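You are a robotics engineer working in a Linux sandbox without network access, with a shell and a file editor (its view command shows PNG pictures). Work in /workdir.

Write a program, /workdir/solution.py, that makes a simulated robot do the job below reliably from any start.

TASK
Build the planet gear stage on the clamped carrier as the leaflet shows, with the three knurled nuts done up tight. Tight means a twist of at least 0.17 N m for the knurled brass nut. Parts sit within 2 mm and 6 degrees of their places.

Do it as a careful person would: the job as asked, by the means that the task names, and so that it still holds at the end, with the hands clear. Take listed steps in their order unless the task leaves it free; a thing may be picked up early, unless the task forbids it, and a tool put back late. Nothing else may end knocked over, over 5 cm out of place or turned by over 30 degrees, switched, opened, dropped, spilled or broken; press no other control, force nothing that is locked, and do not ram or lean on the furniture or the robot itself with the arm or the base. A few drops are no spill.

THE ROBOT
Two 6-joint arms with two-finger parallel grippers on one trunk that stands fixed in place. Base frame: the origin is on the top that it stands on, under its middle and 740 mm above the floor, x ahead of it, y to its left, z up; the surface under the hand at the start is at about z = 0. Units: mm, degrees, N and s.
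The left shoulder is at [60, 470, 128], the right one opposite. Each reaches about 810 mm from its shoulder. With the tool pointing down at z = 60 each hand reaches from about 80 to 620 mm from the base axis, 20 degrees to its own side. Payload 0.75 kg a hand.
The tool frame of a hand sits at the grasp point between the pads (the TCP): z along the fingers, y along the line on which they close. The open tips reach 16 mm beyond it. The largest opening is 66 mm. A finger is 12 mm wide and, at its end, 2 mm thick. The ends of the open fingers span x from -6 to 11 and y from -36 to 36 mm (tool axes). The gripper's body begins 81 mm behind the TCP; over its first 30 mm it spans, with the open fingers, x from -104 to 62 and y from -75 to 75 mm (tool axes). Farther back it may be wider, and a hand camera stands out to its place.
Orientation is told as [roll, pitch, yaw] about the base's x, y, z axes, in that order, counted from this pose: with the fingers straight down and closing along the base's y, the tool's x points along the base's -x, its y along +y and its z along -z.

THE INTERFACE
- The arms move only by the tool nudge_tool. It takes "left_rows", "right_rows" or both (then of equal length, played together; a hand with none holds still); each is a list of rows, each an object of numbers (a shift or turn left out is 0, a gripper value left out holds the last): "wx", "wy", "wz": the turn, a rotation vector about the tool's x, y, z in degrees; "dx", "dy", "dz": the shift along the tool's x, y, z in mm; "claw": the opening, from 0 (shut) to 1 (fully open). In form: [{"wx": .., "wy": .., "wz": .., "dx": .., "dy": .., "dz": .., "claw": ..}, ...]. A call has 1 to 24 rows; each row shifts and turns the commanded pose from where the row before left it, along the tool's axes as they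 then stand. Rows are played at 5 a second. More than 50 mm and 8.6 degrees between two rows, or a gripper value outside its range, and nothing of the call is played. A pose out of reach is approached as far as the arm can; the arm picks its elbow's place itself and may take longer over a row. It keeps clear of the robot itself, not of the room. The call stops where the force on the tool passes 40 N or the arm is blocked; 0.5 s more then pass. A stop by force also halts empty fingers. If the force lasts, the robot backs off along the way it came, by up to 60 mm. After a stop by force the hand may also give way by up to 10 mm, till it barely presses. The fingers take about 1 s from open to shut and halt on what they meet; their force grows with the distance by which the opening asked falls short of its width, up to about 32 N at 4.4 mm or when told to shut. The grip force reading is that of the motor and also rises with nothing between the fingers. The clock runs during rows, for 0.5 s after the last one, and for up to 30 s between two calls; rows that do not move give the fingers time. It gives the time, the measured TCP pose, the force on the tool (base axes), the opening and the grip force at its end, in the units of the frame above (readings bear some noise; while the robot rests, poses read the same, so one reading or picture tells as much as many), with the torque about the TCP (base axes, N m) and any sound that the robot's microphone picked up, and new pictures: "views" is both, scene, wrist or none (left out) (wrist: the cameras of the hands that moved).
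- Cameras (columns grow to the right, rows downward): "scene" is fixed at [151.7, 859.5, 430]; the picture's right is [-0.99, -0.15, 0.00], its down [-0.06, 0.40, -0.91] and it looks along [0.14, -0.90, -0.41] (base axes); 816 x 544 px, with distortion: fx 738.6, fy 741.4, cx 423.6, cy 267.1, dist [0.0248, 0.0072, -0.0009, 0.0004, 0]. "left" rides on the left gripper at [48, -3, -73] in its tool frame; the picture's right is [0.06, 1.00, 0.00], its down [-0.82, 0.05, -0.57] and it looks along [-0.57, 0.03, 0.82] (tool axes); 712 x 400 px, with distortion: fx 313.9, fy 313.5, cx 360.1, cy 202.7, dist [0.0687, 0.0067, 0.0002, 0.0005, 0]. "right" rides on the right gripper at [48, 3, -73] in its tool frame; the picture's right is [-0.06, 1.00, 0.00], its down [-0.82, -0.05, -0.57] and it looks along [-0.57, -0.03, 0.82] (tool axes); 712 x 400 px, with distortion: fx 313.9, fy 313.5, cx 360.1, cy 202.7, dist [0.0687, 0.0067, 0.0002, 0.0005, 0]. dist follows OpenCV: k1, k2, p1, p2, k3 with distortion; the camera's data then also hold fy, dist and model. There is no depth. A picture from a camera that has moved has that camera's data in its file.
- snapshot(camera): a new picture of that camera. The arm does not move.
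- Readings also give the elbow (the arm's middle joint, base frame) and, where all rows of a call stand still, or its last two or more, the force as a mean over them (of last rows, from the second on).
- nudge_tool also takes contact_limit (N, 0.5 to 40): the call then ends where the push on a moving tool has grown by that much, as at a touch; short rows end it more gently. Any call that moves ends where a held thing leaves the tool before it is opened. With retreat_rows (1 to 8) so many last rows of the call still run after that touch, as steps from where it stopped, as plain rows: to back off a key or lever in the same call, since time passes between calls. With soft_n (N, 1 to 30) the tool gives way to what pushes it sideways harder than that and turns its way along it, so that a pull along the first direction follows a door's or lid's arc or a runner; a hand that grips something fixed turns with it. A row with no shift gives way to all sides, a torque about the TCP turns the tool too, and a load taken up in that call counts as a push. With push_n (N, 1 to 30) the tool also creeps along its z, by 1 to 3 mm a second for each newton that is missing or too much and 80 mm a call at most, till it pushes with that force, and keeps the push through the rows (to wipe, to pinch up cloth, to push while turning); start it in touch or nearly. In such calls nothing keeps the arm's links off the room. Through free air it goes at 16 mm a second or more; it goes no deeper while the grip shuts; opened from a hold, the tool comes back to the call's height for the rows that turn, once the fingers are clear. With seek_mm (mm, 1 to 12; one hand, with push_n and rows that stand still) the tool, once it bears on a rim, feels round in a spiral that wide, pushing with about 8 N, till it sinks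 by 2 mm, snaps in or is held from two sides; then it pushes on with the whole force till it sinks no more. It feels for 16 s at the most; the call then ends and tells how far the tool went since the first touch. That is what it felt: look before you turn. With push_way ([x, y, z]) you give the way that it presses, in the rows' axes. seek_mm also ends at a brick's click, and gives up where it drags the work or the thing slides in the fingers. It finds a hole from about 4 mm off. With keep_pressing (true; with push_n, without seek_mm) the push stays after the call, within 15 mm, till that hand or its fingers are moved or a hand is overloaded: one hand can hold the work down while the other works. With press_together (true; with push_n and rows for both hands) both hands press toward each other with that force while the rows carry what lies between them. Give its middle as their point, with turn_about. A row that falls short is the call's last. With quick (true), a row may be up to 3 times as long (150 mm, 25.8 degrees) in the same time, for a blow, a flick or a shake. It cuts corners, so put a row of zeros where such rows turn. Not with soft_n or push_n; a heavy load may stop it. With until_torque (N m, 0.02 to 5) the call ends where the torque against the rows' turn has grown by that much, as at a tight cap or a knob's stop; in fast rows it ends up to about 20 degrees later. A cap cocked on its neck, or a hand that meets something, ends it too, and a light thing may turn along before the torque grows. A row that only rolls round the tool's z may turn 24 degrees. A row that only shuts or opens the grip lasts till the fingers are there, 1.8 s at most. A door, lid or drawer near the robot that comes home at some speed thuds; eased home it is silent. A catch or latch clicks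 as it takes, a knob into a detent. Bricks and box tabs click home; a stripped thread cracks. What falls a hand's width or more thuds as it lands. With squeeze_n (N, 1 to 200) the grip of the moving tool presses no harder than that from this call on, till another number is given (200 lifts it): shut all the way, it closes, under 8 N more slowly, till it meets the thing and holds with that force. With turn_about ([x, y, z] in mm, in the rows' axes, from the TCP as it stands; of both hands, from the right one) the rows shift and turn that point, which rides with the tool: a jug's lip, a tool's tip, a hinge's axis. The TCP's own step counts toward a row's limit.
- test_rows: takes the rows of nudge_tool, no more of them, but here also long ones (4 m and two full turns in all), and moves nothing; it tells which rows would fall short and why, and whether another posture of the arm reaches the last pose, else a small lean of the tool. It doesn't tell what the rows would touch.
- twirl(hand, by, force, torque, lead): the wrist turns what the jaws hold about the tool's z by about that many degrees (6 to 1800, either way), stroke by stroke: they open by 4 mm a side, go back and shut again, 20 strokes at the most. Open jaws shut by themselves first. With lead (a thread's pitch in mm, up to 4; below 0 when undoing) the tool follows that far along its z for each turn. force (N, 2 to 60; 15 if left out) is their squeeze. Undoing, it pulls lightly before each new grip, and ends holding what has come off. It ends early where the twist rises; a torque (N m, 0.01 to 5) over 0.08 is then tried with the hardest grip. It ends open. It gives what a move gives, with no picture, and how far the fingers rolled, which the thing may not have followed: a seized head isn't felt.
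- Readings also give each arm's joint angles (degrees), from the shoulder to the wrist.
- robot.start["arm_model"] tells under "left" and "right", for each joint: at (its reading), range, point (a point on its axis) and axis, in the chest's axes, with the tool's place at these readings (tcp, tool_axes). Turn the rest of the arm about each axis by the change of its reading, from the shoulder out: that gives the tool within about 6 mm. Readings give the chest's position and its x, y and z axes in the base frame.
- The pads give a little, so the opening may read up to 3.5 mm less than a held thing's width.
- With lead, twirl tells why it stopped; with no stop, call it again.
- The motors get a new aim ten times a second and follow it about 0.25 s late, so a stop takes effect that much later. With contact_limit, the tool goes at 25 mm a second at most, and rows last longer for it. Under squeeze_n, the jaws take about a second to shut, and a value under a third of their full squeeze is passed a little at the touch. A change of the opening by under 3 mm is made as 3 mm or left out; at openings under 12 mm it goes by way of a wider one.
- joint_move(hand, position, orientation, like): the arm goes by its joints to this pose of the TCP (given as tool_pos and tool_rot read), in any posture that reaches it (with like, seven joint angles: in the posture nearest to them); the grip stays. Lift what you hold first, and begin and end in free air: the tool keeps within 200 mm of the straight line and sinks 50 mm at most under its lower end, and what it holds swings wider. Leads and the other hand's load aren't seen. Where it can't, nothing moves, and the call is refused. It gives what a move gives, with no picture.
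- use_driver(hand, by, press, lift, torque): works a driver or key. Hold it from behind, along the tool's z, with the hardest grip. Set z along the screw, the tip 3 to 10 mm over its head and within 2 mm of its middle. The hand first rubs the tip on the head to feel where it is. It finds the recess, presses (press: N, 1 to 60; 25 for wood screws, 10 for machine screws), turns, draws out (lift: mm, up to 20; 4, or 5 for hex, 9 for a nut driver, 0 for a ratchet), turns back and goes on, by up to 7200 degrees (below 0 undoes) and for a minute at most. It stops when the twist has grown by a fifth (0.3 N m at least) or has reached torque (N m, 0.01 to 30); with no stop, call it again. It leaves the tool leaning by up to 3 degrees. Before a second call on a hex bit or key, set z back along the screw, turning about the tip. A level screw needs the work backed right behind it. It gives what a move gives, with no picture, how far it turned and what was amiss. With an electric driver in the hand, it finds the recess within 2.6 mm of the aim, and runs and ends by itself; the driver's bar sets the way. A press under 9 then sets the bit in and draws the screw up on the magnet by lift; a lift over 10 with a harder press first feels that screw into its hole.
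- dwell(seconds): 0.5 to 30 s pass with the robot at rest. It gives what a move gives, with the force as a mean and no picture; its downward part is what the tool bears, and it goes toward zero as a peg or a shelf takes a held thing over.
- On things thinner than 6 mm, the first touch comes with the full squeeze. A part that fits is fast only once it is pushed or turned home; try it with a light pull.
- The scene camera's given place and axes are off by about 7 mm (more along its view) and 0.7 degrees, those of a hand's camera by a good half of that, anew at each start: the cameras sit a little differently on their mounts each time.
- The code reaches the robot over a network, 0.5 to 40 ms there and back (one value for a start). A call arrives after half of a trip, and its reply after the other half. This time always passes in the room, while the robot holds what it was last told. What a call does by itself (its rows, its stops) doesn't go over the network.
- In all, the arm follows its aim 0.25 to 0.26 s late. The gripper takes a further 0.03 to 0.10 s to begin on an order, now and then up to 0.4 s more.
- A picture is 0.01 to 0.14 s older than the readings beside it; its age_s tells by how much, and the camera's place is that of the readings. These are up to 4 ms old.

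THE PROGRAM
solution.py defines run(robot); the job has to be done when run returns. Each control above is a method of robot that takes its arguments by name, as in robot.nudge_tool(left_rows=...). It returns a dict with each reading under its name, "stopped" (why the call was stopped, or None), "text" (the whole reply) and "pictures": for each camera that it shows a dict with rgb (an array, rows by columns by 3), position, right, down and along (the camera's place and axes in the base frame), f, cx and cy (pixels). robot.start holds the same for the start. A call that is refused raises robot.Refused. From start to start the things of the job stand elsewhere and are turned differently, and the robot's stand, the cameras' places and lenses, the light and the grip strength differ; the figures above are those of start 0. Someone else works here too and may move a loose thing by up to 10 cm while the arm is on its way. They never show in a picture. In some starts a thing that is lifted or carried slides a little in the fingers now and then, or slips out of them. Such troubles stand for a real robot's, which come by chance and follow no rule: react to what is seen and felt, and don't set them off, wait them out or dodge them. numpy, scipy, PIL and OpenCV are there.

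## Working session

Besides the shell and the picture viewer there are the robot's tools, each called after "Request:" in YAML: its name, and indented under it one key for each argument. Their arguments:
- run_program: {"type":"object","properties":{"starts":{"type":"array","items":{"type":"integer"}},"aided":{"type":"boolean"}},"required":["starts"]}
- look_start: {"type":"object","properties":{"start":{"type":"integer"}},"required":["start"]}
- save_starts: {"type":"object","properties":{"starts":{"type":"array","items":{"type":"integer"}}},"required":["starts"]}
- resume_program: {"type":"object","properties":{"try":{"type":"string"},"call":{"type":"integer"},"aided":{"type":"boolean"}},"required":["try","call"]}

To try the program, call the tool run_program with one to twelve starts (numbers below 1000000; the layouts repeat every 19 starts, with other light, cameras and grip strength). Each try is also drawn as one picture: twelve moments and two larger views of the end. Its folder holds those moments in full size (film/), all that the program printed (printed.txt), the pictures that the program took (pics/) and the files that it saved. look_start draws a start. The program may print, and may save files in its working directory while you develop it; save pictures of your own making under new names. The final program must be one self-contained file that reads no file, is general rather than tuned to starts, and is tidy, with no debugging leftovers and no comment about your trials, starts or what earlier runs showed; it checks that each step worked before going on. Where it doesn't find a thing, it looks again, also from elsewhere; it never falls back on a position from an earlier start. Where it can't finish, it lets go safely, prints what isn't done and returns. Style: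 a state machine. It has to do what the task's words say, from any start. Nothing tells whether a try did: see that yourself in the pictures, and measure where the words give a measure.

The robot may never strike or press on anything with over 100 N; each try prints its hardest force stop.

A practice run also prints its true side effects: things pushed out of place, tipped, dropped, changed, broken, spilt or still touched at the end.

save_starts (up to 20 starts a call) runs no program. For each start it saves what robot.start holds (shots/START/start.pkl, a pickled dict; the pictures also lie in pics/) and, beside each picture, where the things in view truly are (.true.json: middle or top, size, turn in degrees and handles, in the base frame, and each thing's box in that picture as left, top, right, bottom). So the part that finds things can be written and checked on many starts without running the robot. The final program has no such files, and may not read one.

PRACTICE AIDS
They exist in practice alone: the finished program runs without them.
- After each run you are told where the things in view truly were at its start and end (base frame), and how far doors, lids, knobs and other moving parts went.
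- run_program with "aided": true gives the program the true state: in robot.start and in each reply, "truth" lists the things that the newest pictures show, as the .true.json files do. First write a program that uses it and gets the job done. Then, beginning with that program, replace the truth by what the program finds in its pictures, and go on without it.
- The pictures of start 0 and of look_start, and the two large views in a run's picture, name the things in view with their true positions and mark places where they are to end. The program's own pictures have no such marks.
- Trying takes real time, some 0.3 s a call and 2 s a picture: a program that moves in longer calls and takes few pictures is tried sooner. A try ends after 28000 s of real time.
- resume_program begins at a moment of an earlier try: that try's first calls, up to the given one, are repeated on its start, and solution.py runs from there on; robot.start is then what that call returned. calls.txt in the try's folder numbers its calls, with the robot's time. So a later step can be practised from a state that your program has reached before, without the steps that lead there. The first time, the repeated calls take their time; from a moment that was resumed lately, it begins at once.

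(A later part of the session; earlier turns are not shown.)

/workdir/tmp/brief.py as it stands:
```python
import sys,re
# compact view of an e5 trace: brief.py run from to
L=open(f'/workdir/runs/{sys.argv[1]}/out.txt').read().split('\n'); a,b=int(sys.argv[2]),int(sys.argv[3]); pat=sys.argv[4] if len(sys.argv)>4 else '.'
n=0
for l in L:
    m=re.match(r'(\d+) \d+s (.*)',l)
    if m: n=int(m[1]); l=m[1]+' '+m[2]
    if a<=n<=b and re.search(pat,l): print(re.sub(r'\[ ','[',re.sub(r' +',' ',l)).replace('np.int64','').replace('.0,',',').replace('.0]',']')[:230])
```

Request:
run_program:
  starts: [114,117,121,123]
  aided: true

```text
start 114: the program ran to its end; ended at 395 s after 149 calls; force stops 0; side effects: none; picture: runs/018_start114/film.png
truly, at the start (base frame, mm): planet pin middle [326.0, 76.0, 20.0], turned 144.0 degrees; flanged bronze bush middle [471.0, -118.0, 10.0], turned -74.0 degrees; planet gear middle [508.0, 168.0, 8.0], turned -12.0 degrees; planet pin middle [408.0, 383.0, 20.0], turned 68.0 degrees; flanged bronze bush middle [238.0, -109.0, 10.0], turned 102.0 degrees; planet gear middle [187.0, 3.0, 8.0], turned 71.0 degrees; planet pin middle [234.0, 11.0, 20.0], turned 42.0 degrees; flanged bronze bush middle [184.0, 338.0, 10.0], turned -130.0 degrees; planet gear middle [289.0, 178.0, 8.0], turned 31.0 degrees; toothed ring gear middle [138.0, -270.0, 9.0], turned -43.0 degrees; sun gear shaft middle [397.0, -341.0, 27.0], turned -100.0 degrees; carrier top plate middle [494.0, 61.0, 9.0], turned -73.0 degrees; sun shaft bearing middle [284.0, -204.0, 4.0], turned 136.0 degrees; knurled brass nut middle [380.0, -460.0, 11.0], turned 154.0 degrees; knurled brass nut middle [298.0, -384.0, 11.0], turned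 -7.0 degrees; knurled brass nut middle [462.0, -353.0, 11.0], turned -166.0 degrees
truly, at the end (base frame, mm): planet pin middle [382.0, 162.0, 5.0], turned 68.0 degrees; planet gear middle [361.0, -25.0, 34.0], turned -124.0 degrees; planet pin middle [408.0, 383.0, 20.0], turned 68.0 degrees; flanged bronze bush middle [238.0, -109.0, 10.0], turned 102.0 degrees; planet gear middle [188.0, 4.0, 8.0], turned 70.0 degrees; planet pin middle [362.0, -25.0, 32.0], turned -2.0 degrees; flanged bronze bush middle [362.0, -25.0, 34.0], turned 10.0 degrees; planet gear middle [289.0, 178.0, 8.0], turned 31.0 degrees; toothed ring gear middle [334.0, -26.0, 33.0], turned -21.0 degrees; carrier top plate middle [494.0, 61.0, 9.0], turned -73.0 degrees; sun shaft bearing middle [284.0, -204.0, 4.0], turned 136.0 degrees; knurled brass nut middle [380.0, -460.0, 11.0], turned 154.0 degrees; knurled brass nut middle [298.0, -384.0, 11.0], turned -7.0 degrees; knurled brass nut middle [462.0, -353.0, 11.0], turned -166.0 degrees; safety goggles middle [655.0, 425.0, 37.0], turned -105.0 degrees
Not done: sun, plate, bearing, nut. Stopped at the sun, as the right hand cannot reach [ 335. -324.  372.].
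348 395

start 117: the program ran to its end; ended at 896 s after 393 calls; force stops 0; side effects: none; picture: runs/018_start117/film.png
truly, at the start (base frame, mm): planet pin middle [367.0, 71.0, 20.0], turned -46.0 degrees; flanged bronze bush middle [147.0, 100.0, 10.0], turned -127.0 degrees; planet gear middle [515.0, -103.0, 8.0], turned -63.0 degrees; planet pin middle [455.0, -56.0, 20.0], turned 33.0 degrees; flanged bronze bush middle [526.0, -8.0, 10.0], turned -39.0 degrees; planet gear middle [279.0, -3.0, 8.0], turned -88.0 degrees; planet pin middle [433.0, 234.0, 20.0], turned 1.0 degrees; flanged bronze bush middle [92.0, 138.0, 10.0], turned 148.0 degrees; planet gear middle [222.0, 27.0, 8.0], turned 112.0 degrees; toothed ring gear middle [89.0, -236.0, 9.0], turned -39.0 degrees; sun gear shaft middle [460.0, -227.0, 27.0], turned -82.0 degrees; carrier top plate middle [232.0, -557.0, 9.0], turned 34.0 degrees; sun shaft bearing middle [355.0, -280.0, 4.0], turned 140.0 degrees; knurled brass nut middle [231.0, -235.0, 11.0], turned 115.0 degrees; knurled brass nut middle [357.0, -498.0, 11.0], turned -180.0 degrees; knurled brass nut middle [425.0, -278.0, 11.0], turned 48.0 degrees
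truly, at the end (base frame, mm): flanged bronze bush middle [177.0, 33.0, 10.0], turned -130.0 degrees; planet gear middle [514.0, -121.0, 8.0], turned -126.0 degrees; planet pin middle [474.0, -38.0, 5.0], turned 82.0 degrees; flanged bronze bush middle [321.0, -265.0, 9.0], turned 59.0 degrees; planet gear middle [362.0, -125.0, 34.0], turned -122.0 degrees; planet pin middle [433.0, 234.0, 20.0], turned 1.0 degrees; flanged bronze bush middle [362.0, -125.0, 34.0], turned -132.0 degrees; planet gear middle [222.0, 27.0, 8.0], turned 112.0 degrees; toothed ring gear middle [335.0, -127.0, 33.0], turned -155.0 degrees; sun gear shaft middle [335.0, -125.0, 41.0], turned 157.0 degrees; carrier top plate middle [335.0, -126.0, 53.0], turned 30.0 degrees; sun shaft bearing middle [335.0, -125.0, 58.0], turned 126.0 degrees; knurled brass nut middle [206.0, -250.0, 12.0], turned 119.0 degrees; knurled brass nut middle [350.0, -100.0, 63.0], turned -165.0 degrees; knurled brass nut middle [418.0, -272.0, 11.0], turned 56.0 degrees
The stage is built and the three nuts are tight.
856 896

start 121: the program ran to its end; ended at 841 s after 363 calls; force stops 0; side effects: none; picture: runs/018_start121/film.png
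truly, at the start (base frame, mm): planet pin middle [522.0, -23.0, 20.0], turned -151.0 degrees; flanged bronze bush middle [250.0, 322.0, 10.0], turned 126.0 degrees; planet pin middle [351.0, 335.0, 20.0], turned 167.0 degrees; flanged bronze bush middle [173.0, 240.0, 10.0], turned -28.0 degrees; planet gear middle [498.0, 214.0, 8.0], turned -169.0 degrees; planet pin middle [615.0, 358.0, 20.0], turned -91.0 degrees; flanged bronze bush middle [553.0, 313.0, 10.0], turned -8.0 degrees; planet gear middle [233.0, 173.0, 8.0], turned 47.0 degrees; toothed ring gear middle [130.0, -127.0, 9.0], turned 39.0 degrees; sun gear shaft middle [375.0, -201.0, 27.0], turned -12.0 degrees; carrier top plate middle [284.0, -184.0, 9.0], turned 156.0 degrees; sun shaft bearing middle [440.0, -308.0, 4.0], turned 55.0 degrees; knurled brass nut middle [421.0, -368.0, 11.0], turned -62.0 degrees; knurled brass nut middle [448.0, -20.0, 11.0], turned -51.0 degrees; knurled brass nut middle [171.0, -276.0, 11.0], turned -23.0 degrees; leaflet middle [649.0, 48.0, 133.0], turned -90.0 degrees
truly, at the end (base frame, mm): planet pin middle [362.0, 75.0, 32.0], turned -69.0 degrees; flanged bronze bush middle [172.0, 522.0, 9.0], turned 69.0 degrees; planet gear middle [156.0, 162.0, 8.0], turned 44.0 degrees; planet pin middle [346.0, 281.0, 5.0], turned -178.0 degrees; flanged bronze bush middle [173.0, 240.0, 10.0], turned -28.0 degrees; planet gear middle [517.0, 227.0, 8.0], turned -161.0 degrees; planet pin middle [615.0, 358.0, 20.0], turned -91.0 degrees; planet gear middle [362.0, 75.0, 34.0], turned 37.0 degrees; toothed ring gear middle [335.0, 74.0, 33.0], turned -50.0 degrees; sun gear shaft middle [335.0, 75.0, 41.0], turned 46.0 degrees; carrier top plate middle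 [335.0, 75.0, 53.0], turned 150.0 degrees; sun shaft bearing middle [335.0, 75.0, 58.0], turned 109.0 degrees; knurled brass nut middle [350.0, 100.0, 63.0], turned 91.0 degrees; knurled brass nut middle [467.0, -52.0, 11.0], turned 117.0 degrees; knurled brass nut middle [210.0, 45.0, 11.0], turned -60.0 degrees; safety goggles middle [655.0, 525.0, 37.0], turned -105.0 degrees
The stage is built and the three nuts are tight.
765 841

start 123: the program ran to its end; ended at 616 s after 202 calls; force stops 0; side effects: none; picture: runs/018_start123/film.png
truly, at the start (base frame, mm): planet pin middle [175.0, 272.0, 20.0], turned 177.0 degrees; flanged bronze bush middle [481.0, -125.0, 10.0], turned 157.0 degrees; planet gear middle [519.0, 225.0, 8.0], turned 88.0 degrees; planet pin middle [221.0, 20.0, 20.0], turned 126.0 degrees; flanged bronze bush middle [460.0, 60.0, 10.0], turned 115.0 degrees; planet gear middle [222.0, 272.0, 8.0], turned 162.0 degrees; planet pin middle [431.0, 99.0, 20.0], turned 115.0 degrees; flanged bronze bush middle [323.0, 324.0, 10.0], turned -70.0 degrees; planet gear middle [307.0, 273.0, 8.0], turned 79.0 degrees; toothed ring gear middle [243.0, -255.0, 9.0], turned 157.0 degrees; sun gear shaft middle [280.0, -374.0, 27.0], turned 110.0 degrees; carrier top plate middle [374.0, -194.0, 9.0], turned -79.0 degrees; sun shaft bearing middle [204.0, -40.0, 4.0], turned 78.0 degrees; knurled brass nut middle [423.0, -441.0, 11.0], turned 157.0 degrees; knurled brass nut middle [103.0, -186.0, 11.0], turned -20.0 degrees; knurled brass nut middle [430.0, -335.0, 11.0], turned -12.0 degrees
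truly, at the end (base frame, mm): planet pin middle [175.0, 272.0, 20.0], turned 177.0 degrees; flanged bronze bush middle [362.0, -25.0, 34.0], turned 92.0 degrees; planet gear middle [519.0, 225.0, 8.0], turned 88.0 degrees; planet pin middle [362.0, -25.0, 32.0], turned 137.0 degrees; flanged bronze bush middle [411.0, 42.0, 10.0], turned 115.0 degrees; planet gear middle [241.0, 244.0, 8.0], turned 158.0 degrees; planet pin middle [423.0, 90.0, 5.0], turned 150.0 degrees; flanged bronze bush middle [323.0, 324.0, 10.0], turned -70.0 degrees; planet gear middle [362.0, -24.0, 34.0], turned 88.0 degrees; toothed ring gear middle [335.0, -26.0, 33.0], turned 149.0 degrees; sun gear shaft middle [298.0, -344.0, 13.0], turned 48.0 degrees; carrier top plate middle [374.0, -194.0, 9.0], turned -79.0 degrees; sun shaft bearing middle [204.0, -40.0, 4.0], turned 78.0 degrees; knurled brass nut middle [423.0, -441.0, 11.0], turned 157.0 degrees; knurled brass nut middle [103.0, -186.0, 11.0], turned -20.0 degrees; knurled brass nut middle [430.0, -335.0, 11.0], turned -12.0 degrees
Not done: sun, plate, bearing, nut. Stopped at the sun, as it was not found.
566 616
```

```bash
cd /workdir; python tmp/brief.py 018_start114 125 900 'PLAN|DROP|SETB|STOP|found|truly|grip' | cut -c1-150;echo; python tmp/brief.py 018_start123 140 900 'PLAN|DROP|SETB|STOP|found|truly|grip' | cut -c1-150 | head -24; echo; for r in 117 121; do python tmp/brief.py 018_start$r 0 900 'PLAN (sun|bear|plate)|DROP|SETB|STOP|judge' | cut -c1-130; done
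```

```text
125 grip 0 -> 0.0
126 found [('bush', 0, 0.72, [472, -118]), ('sun', 90, 0.58, [360, -265])]
126 truly [([356, -266, 14], 90)]
126 PLAN sun right cost 7.1 at [359.6 -264.7] tilt 90 score 0.33 lean 36 -> [344. -272.] tilt 0 lean 54
127 found [('sun', 90, 0.5, [351, -260])]
127 truly [([356, -266, 14], 90)]
127 SETBACK 2 it was not where it had been seen at [294.2 -204.5 110.2]
128 found [('bush', 0, 0.8, [240, -109]), ('bush', 0, 0.74, [471, -116]), ('sun', 90, 0.62, [355, -264])]
128 truly [([356, -266, 14], 90)]
128 PLAN sun right cost 7.2 at [355.4 -264. ] tilt 90 score 0.37 lean 40 -> [344. -272.] tilt 0 lean 50
130 found [('bush', 0, 0.8, [240, -110])]
130 truly [([356, -266, 14], 90)]
130 SETBACK 3 it was not where it had been seen at [274.3 -203.5 100.6]
131 found [('bush', 0, 0.73, [241, -113]), ('planet', 0, 0.62, [190, -0]), ('sun', 90, 0.52, [358, -268]), ('sun', 90, 0.48, [302, -116])]
131 truly [([356, -266, 14], 90)]
131 PLAN sun right cost 9.4 at [357.9 -268.5] tilt 90 score 0.27 lean 52 -> [344. -272.] tilt 0 lean 38
131 SETBACK 4 the right hand cannot reach [264. -201. 116.] at [326.6 -333.2 247.7]
133 PLAN sun right cost 9.4 at [357.9 -268.5] tilt 90 score 0.27 lean 52 -> [344. -272.] tilt 0 lean 38
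133 SETBACK 5 the right hand cannot reach [264. -201. 116.] at [326.5 -332.8 264.5]
135 PLAN sun right cost 9.4 at [357.9 -268.5] tilt 90 score 0.27 lean 52 -> [344. -272.] tilt 0 lean 38
135 SETBACK 6 the right hand cannot reach [264. -201. 116.] at [327.9 -331.7 277.5]
137 PLAN sun right cost 9.4 at [357.9 -268.5] tilt 90 score 0.27 lean 52 -> [344. -272.] tilt 0 lean 38
137 SETBACK 7 the right hand cannot reach [264. -201. 116.] at [328.8 -330.5 290.9]
139 PLAN sun right cost 9.4 at [357.9 -268.5] tilt 90 score 0.27 lean 52 -> [344. -272.] tilt 0 lean 38
139 SETBACK 8 the right hand cannot reach [264. -201. 116.] at [330. -329.4 304.6]
141 PLAN sun right cost 9.4 at [357.9 -268.5] tilt 90 score 0.27 lean 52 -> [344. -272.] tilt 0 lean 38
141 SETBACK 9 the right hand cannot reach [264. -201. 116.] at [330.7 -327.6 317.5]
143 PLAN sun right cost 9.4 at [357.9 -268.5] tilt 90 score 0.27 lean 52 -> [344. -272.] tilt 0 lean 38
143 SETBACK 10 the right hand cannot reach [264. -201. 116.] at [332.3 -326.2 330.3]
145 PLAN sun right cost 9.4 at [357.9 -268.5] tilt 90 score 0.27 lean 52 -> [344. -272.] tilt 0 lean 38
145 SETBACK 11 the right hand cannot reach [264. -201. 116.] at [333.5 -325.2 343.5]
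147 PLAN sun right cost 9.4 at [357.9 -268.5] tilt 90 score 0.27 lean 52 -> [344. -272.] tilt 0 lean 38
147 SETBACK 12 the right hand cannot reach [264. -201. 116.] at [335.2 -324.1 356.6]
147 SETBACK 13 the right hand cannot reach [335. -324. 372.] at [335.2 -324.1 356.6]
147 SETBACK 14 the right hand cannot reach [335. -324. 372.] at [335.2 -324.1 356.6]

140 found []
140 truly [([309, -351, 13], 108)]
142 found [('planet', 0, 0.73, [521, 231]), ('planet', 0, 0.7, [247, 246]), ('pin', 0, 0.63, [181, 273])]
142 truly [([309, -351, 13], 108)]
143 found [('bush', 0, 0.71, [328, 327]), ('planet', 0, 0.63, [247, 246])]
143 truly [([309, -351, 13], 108)]
144 found [('pin', 0, 0.73, [180, 272]), ('bush', 0, 0.71, [327, 327])]
144 truly [([309, -351, 13], 108)]
145 found [('planet', 0, 0.77, [526, 231]), ('bush', 0, 0.55, [421, 52]), ('pin', 90, 0.4, [434, 97])]
145 truly [([309, -351, 13], 108)]
145 NOPLAN sun []
145 SETBACK 6 it was not found at [525.3 428.7 243. ]
146 found [('planet', 0, 0.78, [526, 230]), ('pin', 90, 0.62, [432, 96]), ('bush', 0, 0.55, [420, 46])]
146 truly [([309, -351, 13], 108)]
147 found [('bush', 0, 0.76, [417, 45]), ('planet', 0, 0.75, [246, 242]), ('pin', 0, 0.74, [181, 270]), ('pin', 90, 0.62, [428, 92]), ('pin', 90, 0.39
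147 truly [([309, -351, 13], 108)]
148 found []
148 truly [([309, -351, 13], 108)]
149 found [('planet', 0, 0.8, [244, 247]), ('pin', 0, 0.78, [179, 274]), ('planet', 0, 0.71, [518, 232]), ('bush', 0, 0.71, [325, 328])]
149 truly [([309, -351, 13], 108)]
150 found [('planet', 0, 0.72, [521, 232]), ('pin', 0, 0.67, [181, 273])]
150 truly [([309, -351, 13], 108)]
152 found [('sun', 90, 0.58, [317, -355])]
152 truly [([309, -351, 13], 108)]

37 DROPPED pin [428.6 -70. 126. ]
37 SETBACK 1 it slipped from the fingers at [428.6 -70. 126. ]
49 SETBACK 2 it slipped from the fingers at [245.2 44.3 72.7]
51 SETBACK 3 it was not where it had been seen at [431.5 231.5 154. ]
82 SETBACK 1 it could not be brought within easy reach at [349.5 -275.9 58.6]
91 DROPPED bush [190.9 38.1 104.4]
91 SETBACK 2 it slipped from the fingers at [190.9 38.1 104.4]
104 SETBACK 3 it slipped from the fingers at [214.9 -21.1 62.4]
128 DROPPED planet [466. -120.5 102.5]
128 SETBACK 1 it slipped from the fingers at [466. -120.5 102.5]
156 PLAN sun right cost 0.0 at [462.4 -229.2] tilt 0 score 2.12 lean 0 
164 DROPPED sun [440.1 -206.6 148.5]
164 SETBACK 1 it slipped from the fingers at [440.1 -206.6 148.5]
165 PLAN sun right cost 5.0 at [400.9 -131.9] tilt 0 score 0.16 lean 4 
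166 SETBACK 2 it was not where it had been seen at [388.7 -130.5 168.6]
167 PLAN sun right cost 15.1 at [460. -263.9] tilt 90 score 0.30 lean 36 -> [376. -336.] tilt 0 lean 54
181 SETBACK 3 it was not where it had been seen at [380.9 -344.5 88.4]
181 PLAN sun right cost 0.0 at [374.2 -335.3] tilt 0 score 1.00 lean 0 
196 PLAN plate right cost 0.8 at [236.4 -560.8] tilt 0 score 1.35 lean 0 
203 DROPPED plate [280.2 -348.1 125.7]
203 SETBACK 1 it slipped from the fingers at [280.2 -348.1 125.7]
205 PLAN plate right cost 0.2 at [284.6 -380.3] tilt 0 score 0.62 lean 0 
219 PLAN bearing right cost 0.1 at [352.2 -285.4] tilt 0 score 2.90 lean 0 
226 DROPPED bearing [362.1 -252.7 118.5]
226 SETBACK 1 it slipped from the fingers at [362.1 -252.7 118.5]
228 PLAN bearing right cost 0.7 at [389.3 -285.5] tilt 0 score 0.55 lean 0 
247 SETBACK 1 it was not where it had been seen at [421.3 -274.7 135.7]
254 DROPPED nut [254.6 -215.1 123.9]
254 SETBACK 2 it slipped from the fingers at [254.6 -215.1 123.9]
305 judge [2 10 2 -1 4 0 2 3] 0 moved [-0.8 -0.2 -3. ]
336 judge [4 7 4 6 1 3 5 6] 0 moved [-0.9 0.1 -1.1]
360 judge [8 24 32 29 29 22 12 30] 1 moved [-1.3 -0.6 -2.3]
370 judge [0 23 33 37 26 20] 2 moved [2.9 0. -1.6]
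379 judge [0 20 29 28 36 24] 3 moved [2. -0.1 0.1]
388 judge [0 15 31 38 32 14] 4 moved [1.5 -0.3 -2. ]
37 DROPPED pin [348.4 257.1 141.1]
37 SETBACK 1 it slipped from the fingers at [348.4 257.1 141.1]
54 SETBACK 2 it slipped from the fingers at [220.1 44.3 75.5]
76 DROPPED bush [270.4 269.5 124.2]
76 SETBACK 1 it slipped from the fingers at [270.4 269.5 124.2]
100 DROPPED planet [458.4 181.9 109.5]
100 SETBACK 1 it slipped from the fingers at [458.4 181.9 109.5]
128 PLAN sun right cost 3.3 at [376.6 -204.9] tilt 0 score 2.88 lean 16 
136 DROPPED sun [372.2 -166.9 152.7]
136 SETBACK 1 it slipped from the fingers at [372.2 -166.9 152.7]
138 PLAN sun right cost 3.3 at [363.3 -195. ] tilt 0 score 0.39 lean 16 
151 PLAN plate right cost 3.5 at [286.1 -182.8] tilt 0 score 5.11 lean 16 
158 DROPPED plate [296.4 -138.1 130.4]
158 SETBACK 1 it slipped from the fingers at [296.4 -138.1 130.4]
160 PLAN plate right cost 3.5 at [288.3 -167.7] tilt 0 score 0.58 lean 16 
173 PLAN bearing right cost 3.9 at [440.6 -306.9] tilt 0 score 4.34 lean 12 
180 DROPPED bearing [402.2 -148.4 122.7]
180 SETBACK 1 it slipped from the fingers at [402.2 -148.4 122.7]
182 PLAN bearing right cost 3.9 at [411.5 -163.4] tilt 0 score 0.57 lean 12 
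215 DROPPED nut [423.4 4.7 111.9]
215 SETBACK 1 it slipped from the fingers at [423.4 4.7 111.9]
231 SETBACK 2 it slipped from the fingers at [218.2 -47.1 66.7]
242 SETBACK 3 it slipped from the fingers at [216.4 48.6 57.5]
308 judge [4 1 2 0 1 5 -1 3] 0 moved [-0.4 0.9 -2.1]
331 judge [12 23 30 35 29 23 17 34] 1 moved [-0.1 0.9 -0.9]
340 judge [0 26 34 29 28 17] 2 moved [-0.3 -2.5 -0.4]
349 judge [0 20 27 30 31 18] 3 moved [-0. -2.1 -0.9]
359 judge [0 23 30 38 35 36 24] 4 moved [-0.5 -2. -2.1]
```

```bash
cd /workdir; ls; wc -l src/*; cat mk.sh; cat tmp/ed.py; cat dev/drops.py; cat dev/rec.py | head -60
```

```text
dev
mk.sh
old
pics
runs
shots
solution.py
src
start0
tmp
   10 src/00_head.py
   99 src/10_geometry.py
  287 src/20_edges.py
   61 src/30_fingers.py
  154 src/40_shapes.py
  133 src/45_spotting.py
  150 src/50_kinematics.py
  243 src/60_arm.py
  159 src/65_table.py
  178 src/70_plan.py
  554 src/80_job.py
 2028 total
#!/bin/sh
# usage: mk.sh devfile...  (dev build) 
cd /workdir && cat src/[0-9]*.py "$@" > solution.py && python -c "import ast;ast.parse(open('solution.py').read())"
def sub(f,a,b):
    f='/workdir/'+f; s=open(f).read(); assert s.count(a)==1,(f,a,s.count(a)); open(f,'w').write(s.replace(a,b))
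def between(f,a,b,new):
    f='/workdir/'+f; s=open(f).read(); assert s.count(a)==1,(f,a,s.count(a)); i=s.index(a); j=s.index(b,i); open(f,'w').write(s[:i]+new+s[j:])
J,A,P,T,S,SH,E,K='src/80_job.py','src/60_arm.py','src/70_plan.py','src/65_table.py','src/45_spotting.py','src/40_shapes.py','src/20_edges.py','src/50_kinematics.py'
def prepare(job):
    if len(job.todo)==16: job.todo=[job.todo[i] for i in (0,3,6,9,10,11,12,13)]; job.dropped=set()
    global RNG; RNG=np.random.default_rng(int(abs(job.arms[0].angles).sum()*100))
_carry=Job.carry
def _drop(j):
    k=j.slot.kind
    if k.name in j.dropped: return _carry(j)
    j.dropped.add(k.name); a=j.arm
    if k in (RING,PLATE) and RNG.random()<.5: return _carry(j)
    way=(j.carrier[:3,3]-a.tool[:3,3])*(1,1,0); room=max(norm(way)-190,0)
    t=shifted(a.tool,unit(way)*room*RNG.random()); t[:3,:3]=t[:3,:3]@rot([0,RNG.choice([-1,1])*(0 if k in (RING,PLATE) else RNG.uniform(10,35)),0])
    try: a.go(a.within_reach(t))
    except Blocked: pass
    a.laden=False; a.go(a.within_reach(shifted(a.tool,unit(way)*30)),opening=k.width+12)
    trace('DROPPED',k.name,a.tool[:3,3]); raise Slipped()
Job.carry=_drop
def _tk(t,found,view):
    if t.toppled: k=JOB[0].slot.kind.name; trace('  truly',[(x['centre'],x['tilt']) for x in Rec.now.last.get('truth',[]) if NAMES.get(x['name'])==k and (x['tilt']>3 or k not in 'pin bush planet nut')])
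wrap_method(Table,'take_in',_tk)
import pickle, time, os, sys
np.set_printoptions(precision=1,suppress=True,linewidth=200)
_f=open('out.txt','w') if '/runs/' in os.getcwd() else sys.stdout
class Rec:
    now=None
    def __init__(s,robot,n=0):
        s.r=robot; s.n=n; s.Refused=robot.Refused; s.start=robot.start; s.log=[('start',{},s.strip(robot.start))]; s.t=0; s.t0=time.time(); s.last=dict(robot.start); Rec.now=s
    def strip(s,o): return {**o,'pictures':{a:{x:y for x,y in b.items() if x!='rgb'} for a,b in o.get('pictures',{}).items()}}
    def __getattr__(s,n):
        if n.startswith('__'): raise AttributeError(n)
        def f(**k):
            o=getattr(s.r,n)(**k); s.n+=1; s.log.append((n,k,s.strip(o))); s.t=o.get('t',s.t); s.last.update(o); return o
        return f
    def __reduce__(s): return (_rec,())
    def save(s): pickle.dump(s.log,open('log.pkl','wb'))
def _rec(): return Rec.now
def trace(*a):
    r=Rec.now; _f.write('%d %.0fs '%(r.n,r.t)+' '.join('%.2f'%x if isinstance(x,float) else str(x) for x in a)+'\n'); _f.flush()
def shot(name,view,items):
    im=(255*(np.clip(view.rgb[...,::-1],0,255)/255)**.75).astype(np.uint8); im=cv2.resize(im,None,fx=2,fy=2,interpolation=cv2.INTER_CUBIC)
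    for it in items:
        p,t,w=view.edges(*it)
        if len(p)==0: continue
        off,tr,_=view.match(it[1],p,t,w,2)
        for (u,v),t in zip(view.project(apply(it[1],p))*2+.5,tr/w): cv2.circle(im,(int(u*16),int(v*16)),12,(0,255,0) if t>.4 else (0,0,255),-1,cv2.LINE_AA,4)
    os.makedirs('ov',exist_ok=True); cv2.imwrite('ov/%04d_%s.jpg'%(Rec.now.n,name),im)
NAMES={'planet pin':'pin','flanged bronze bush':'bush','planet gear':'planet','toothed ring gear':'ring','sun gear shaft':'sun','carrier top plate':'plate','sun shaft bearing':'bearing','knurled brass nut':'nut'}
def truth(name,near,within=40):
    T=[t for t in Rec.now.last.get('truth',[]) if NAMES.get(t['name'])==name and norm(np.subtract(t['centre'][:2],near[:2]))<within]
    if not T: return None
    t=min(T,key=lambda t:norm(np.subtract(t['centre'][:2],near[:2]))); return (t['centre'],t['foot_top_z'],t['tilt'],t['yaw'])
class _P(pickle.Pickler):
    def persistent_id(s,o):
        if isinstance(o,type) and globals().get(o.__name__) is o and o.__module__==_P.__module__: return ('c',o.__name__)
        if isinstance(o,Kind): return ('k',o.name)
        if isinstance(o,Rec): return ('r','')
        if isinstance(o,State): return ('s',o.name)
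class _U(pickle.Unpickler):
    def persistent_load(s,p): return globals()[p[1]] if p[0]=='c' else Rec.now if p[0]=='r' else State[p[1]] if p[0]=='s' else next(k for k in KINDS if k.name==p[1])
import io
def _make(c,d):
    o=object.__new__(c); o.__dict__.update(d); return o
class _P(_P):
    def persistent_id(s,o):
        if o is _make: return ('c','_make')
        return super().persistent_id(o)
    def reducer_override(s,o):
        if not isinstance(o,type) and type(o).__module__==_P.__module__ and hasattr(o,'__dict__') and not callable(o): return (_make,(type(o),{}),{k:v for k,v in o.__dict__.items() if k not in('picture','last_view')})
        return NotImplemented
def dump(o,name):
    with open(name,'wb') as f: _P(f).dump(o)
def undump(name): return _U(open(name,'rb')).load()
```

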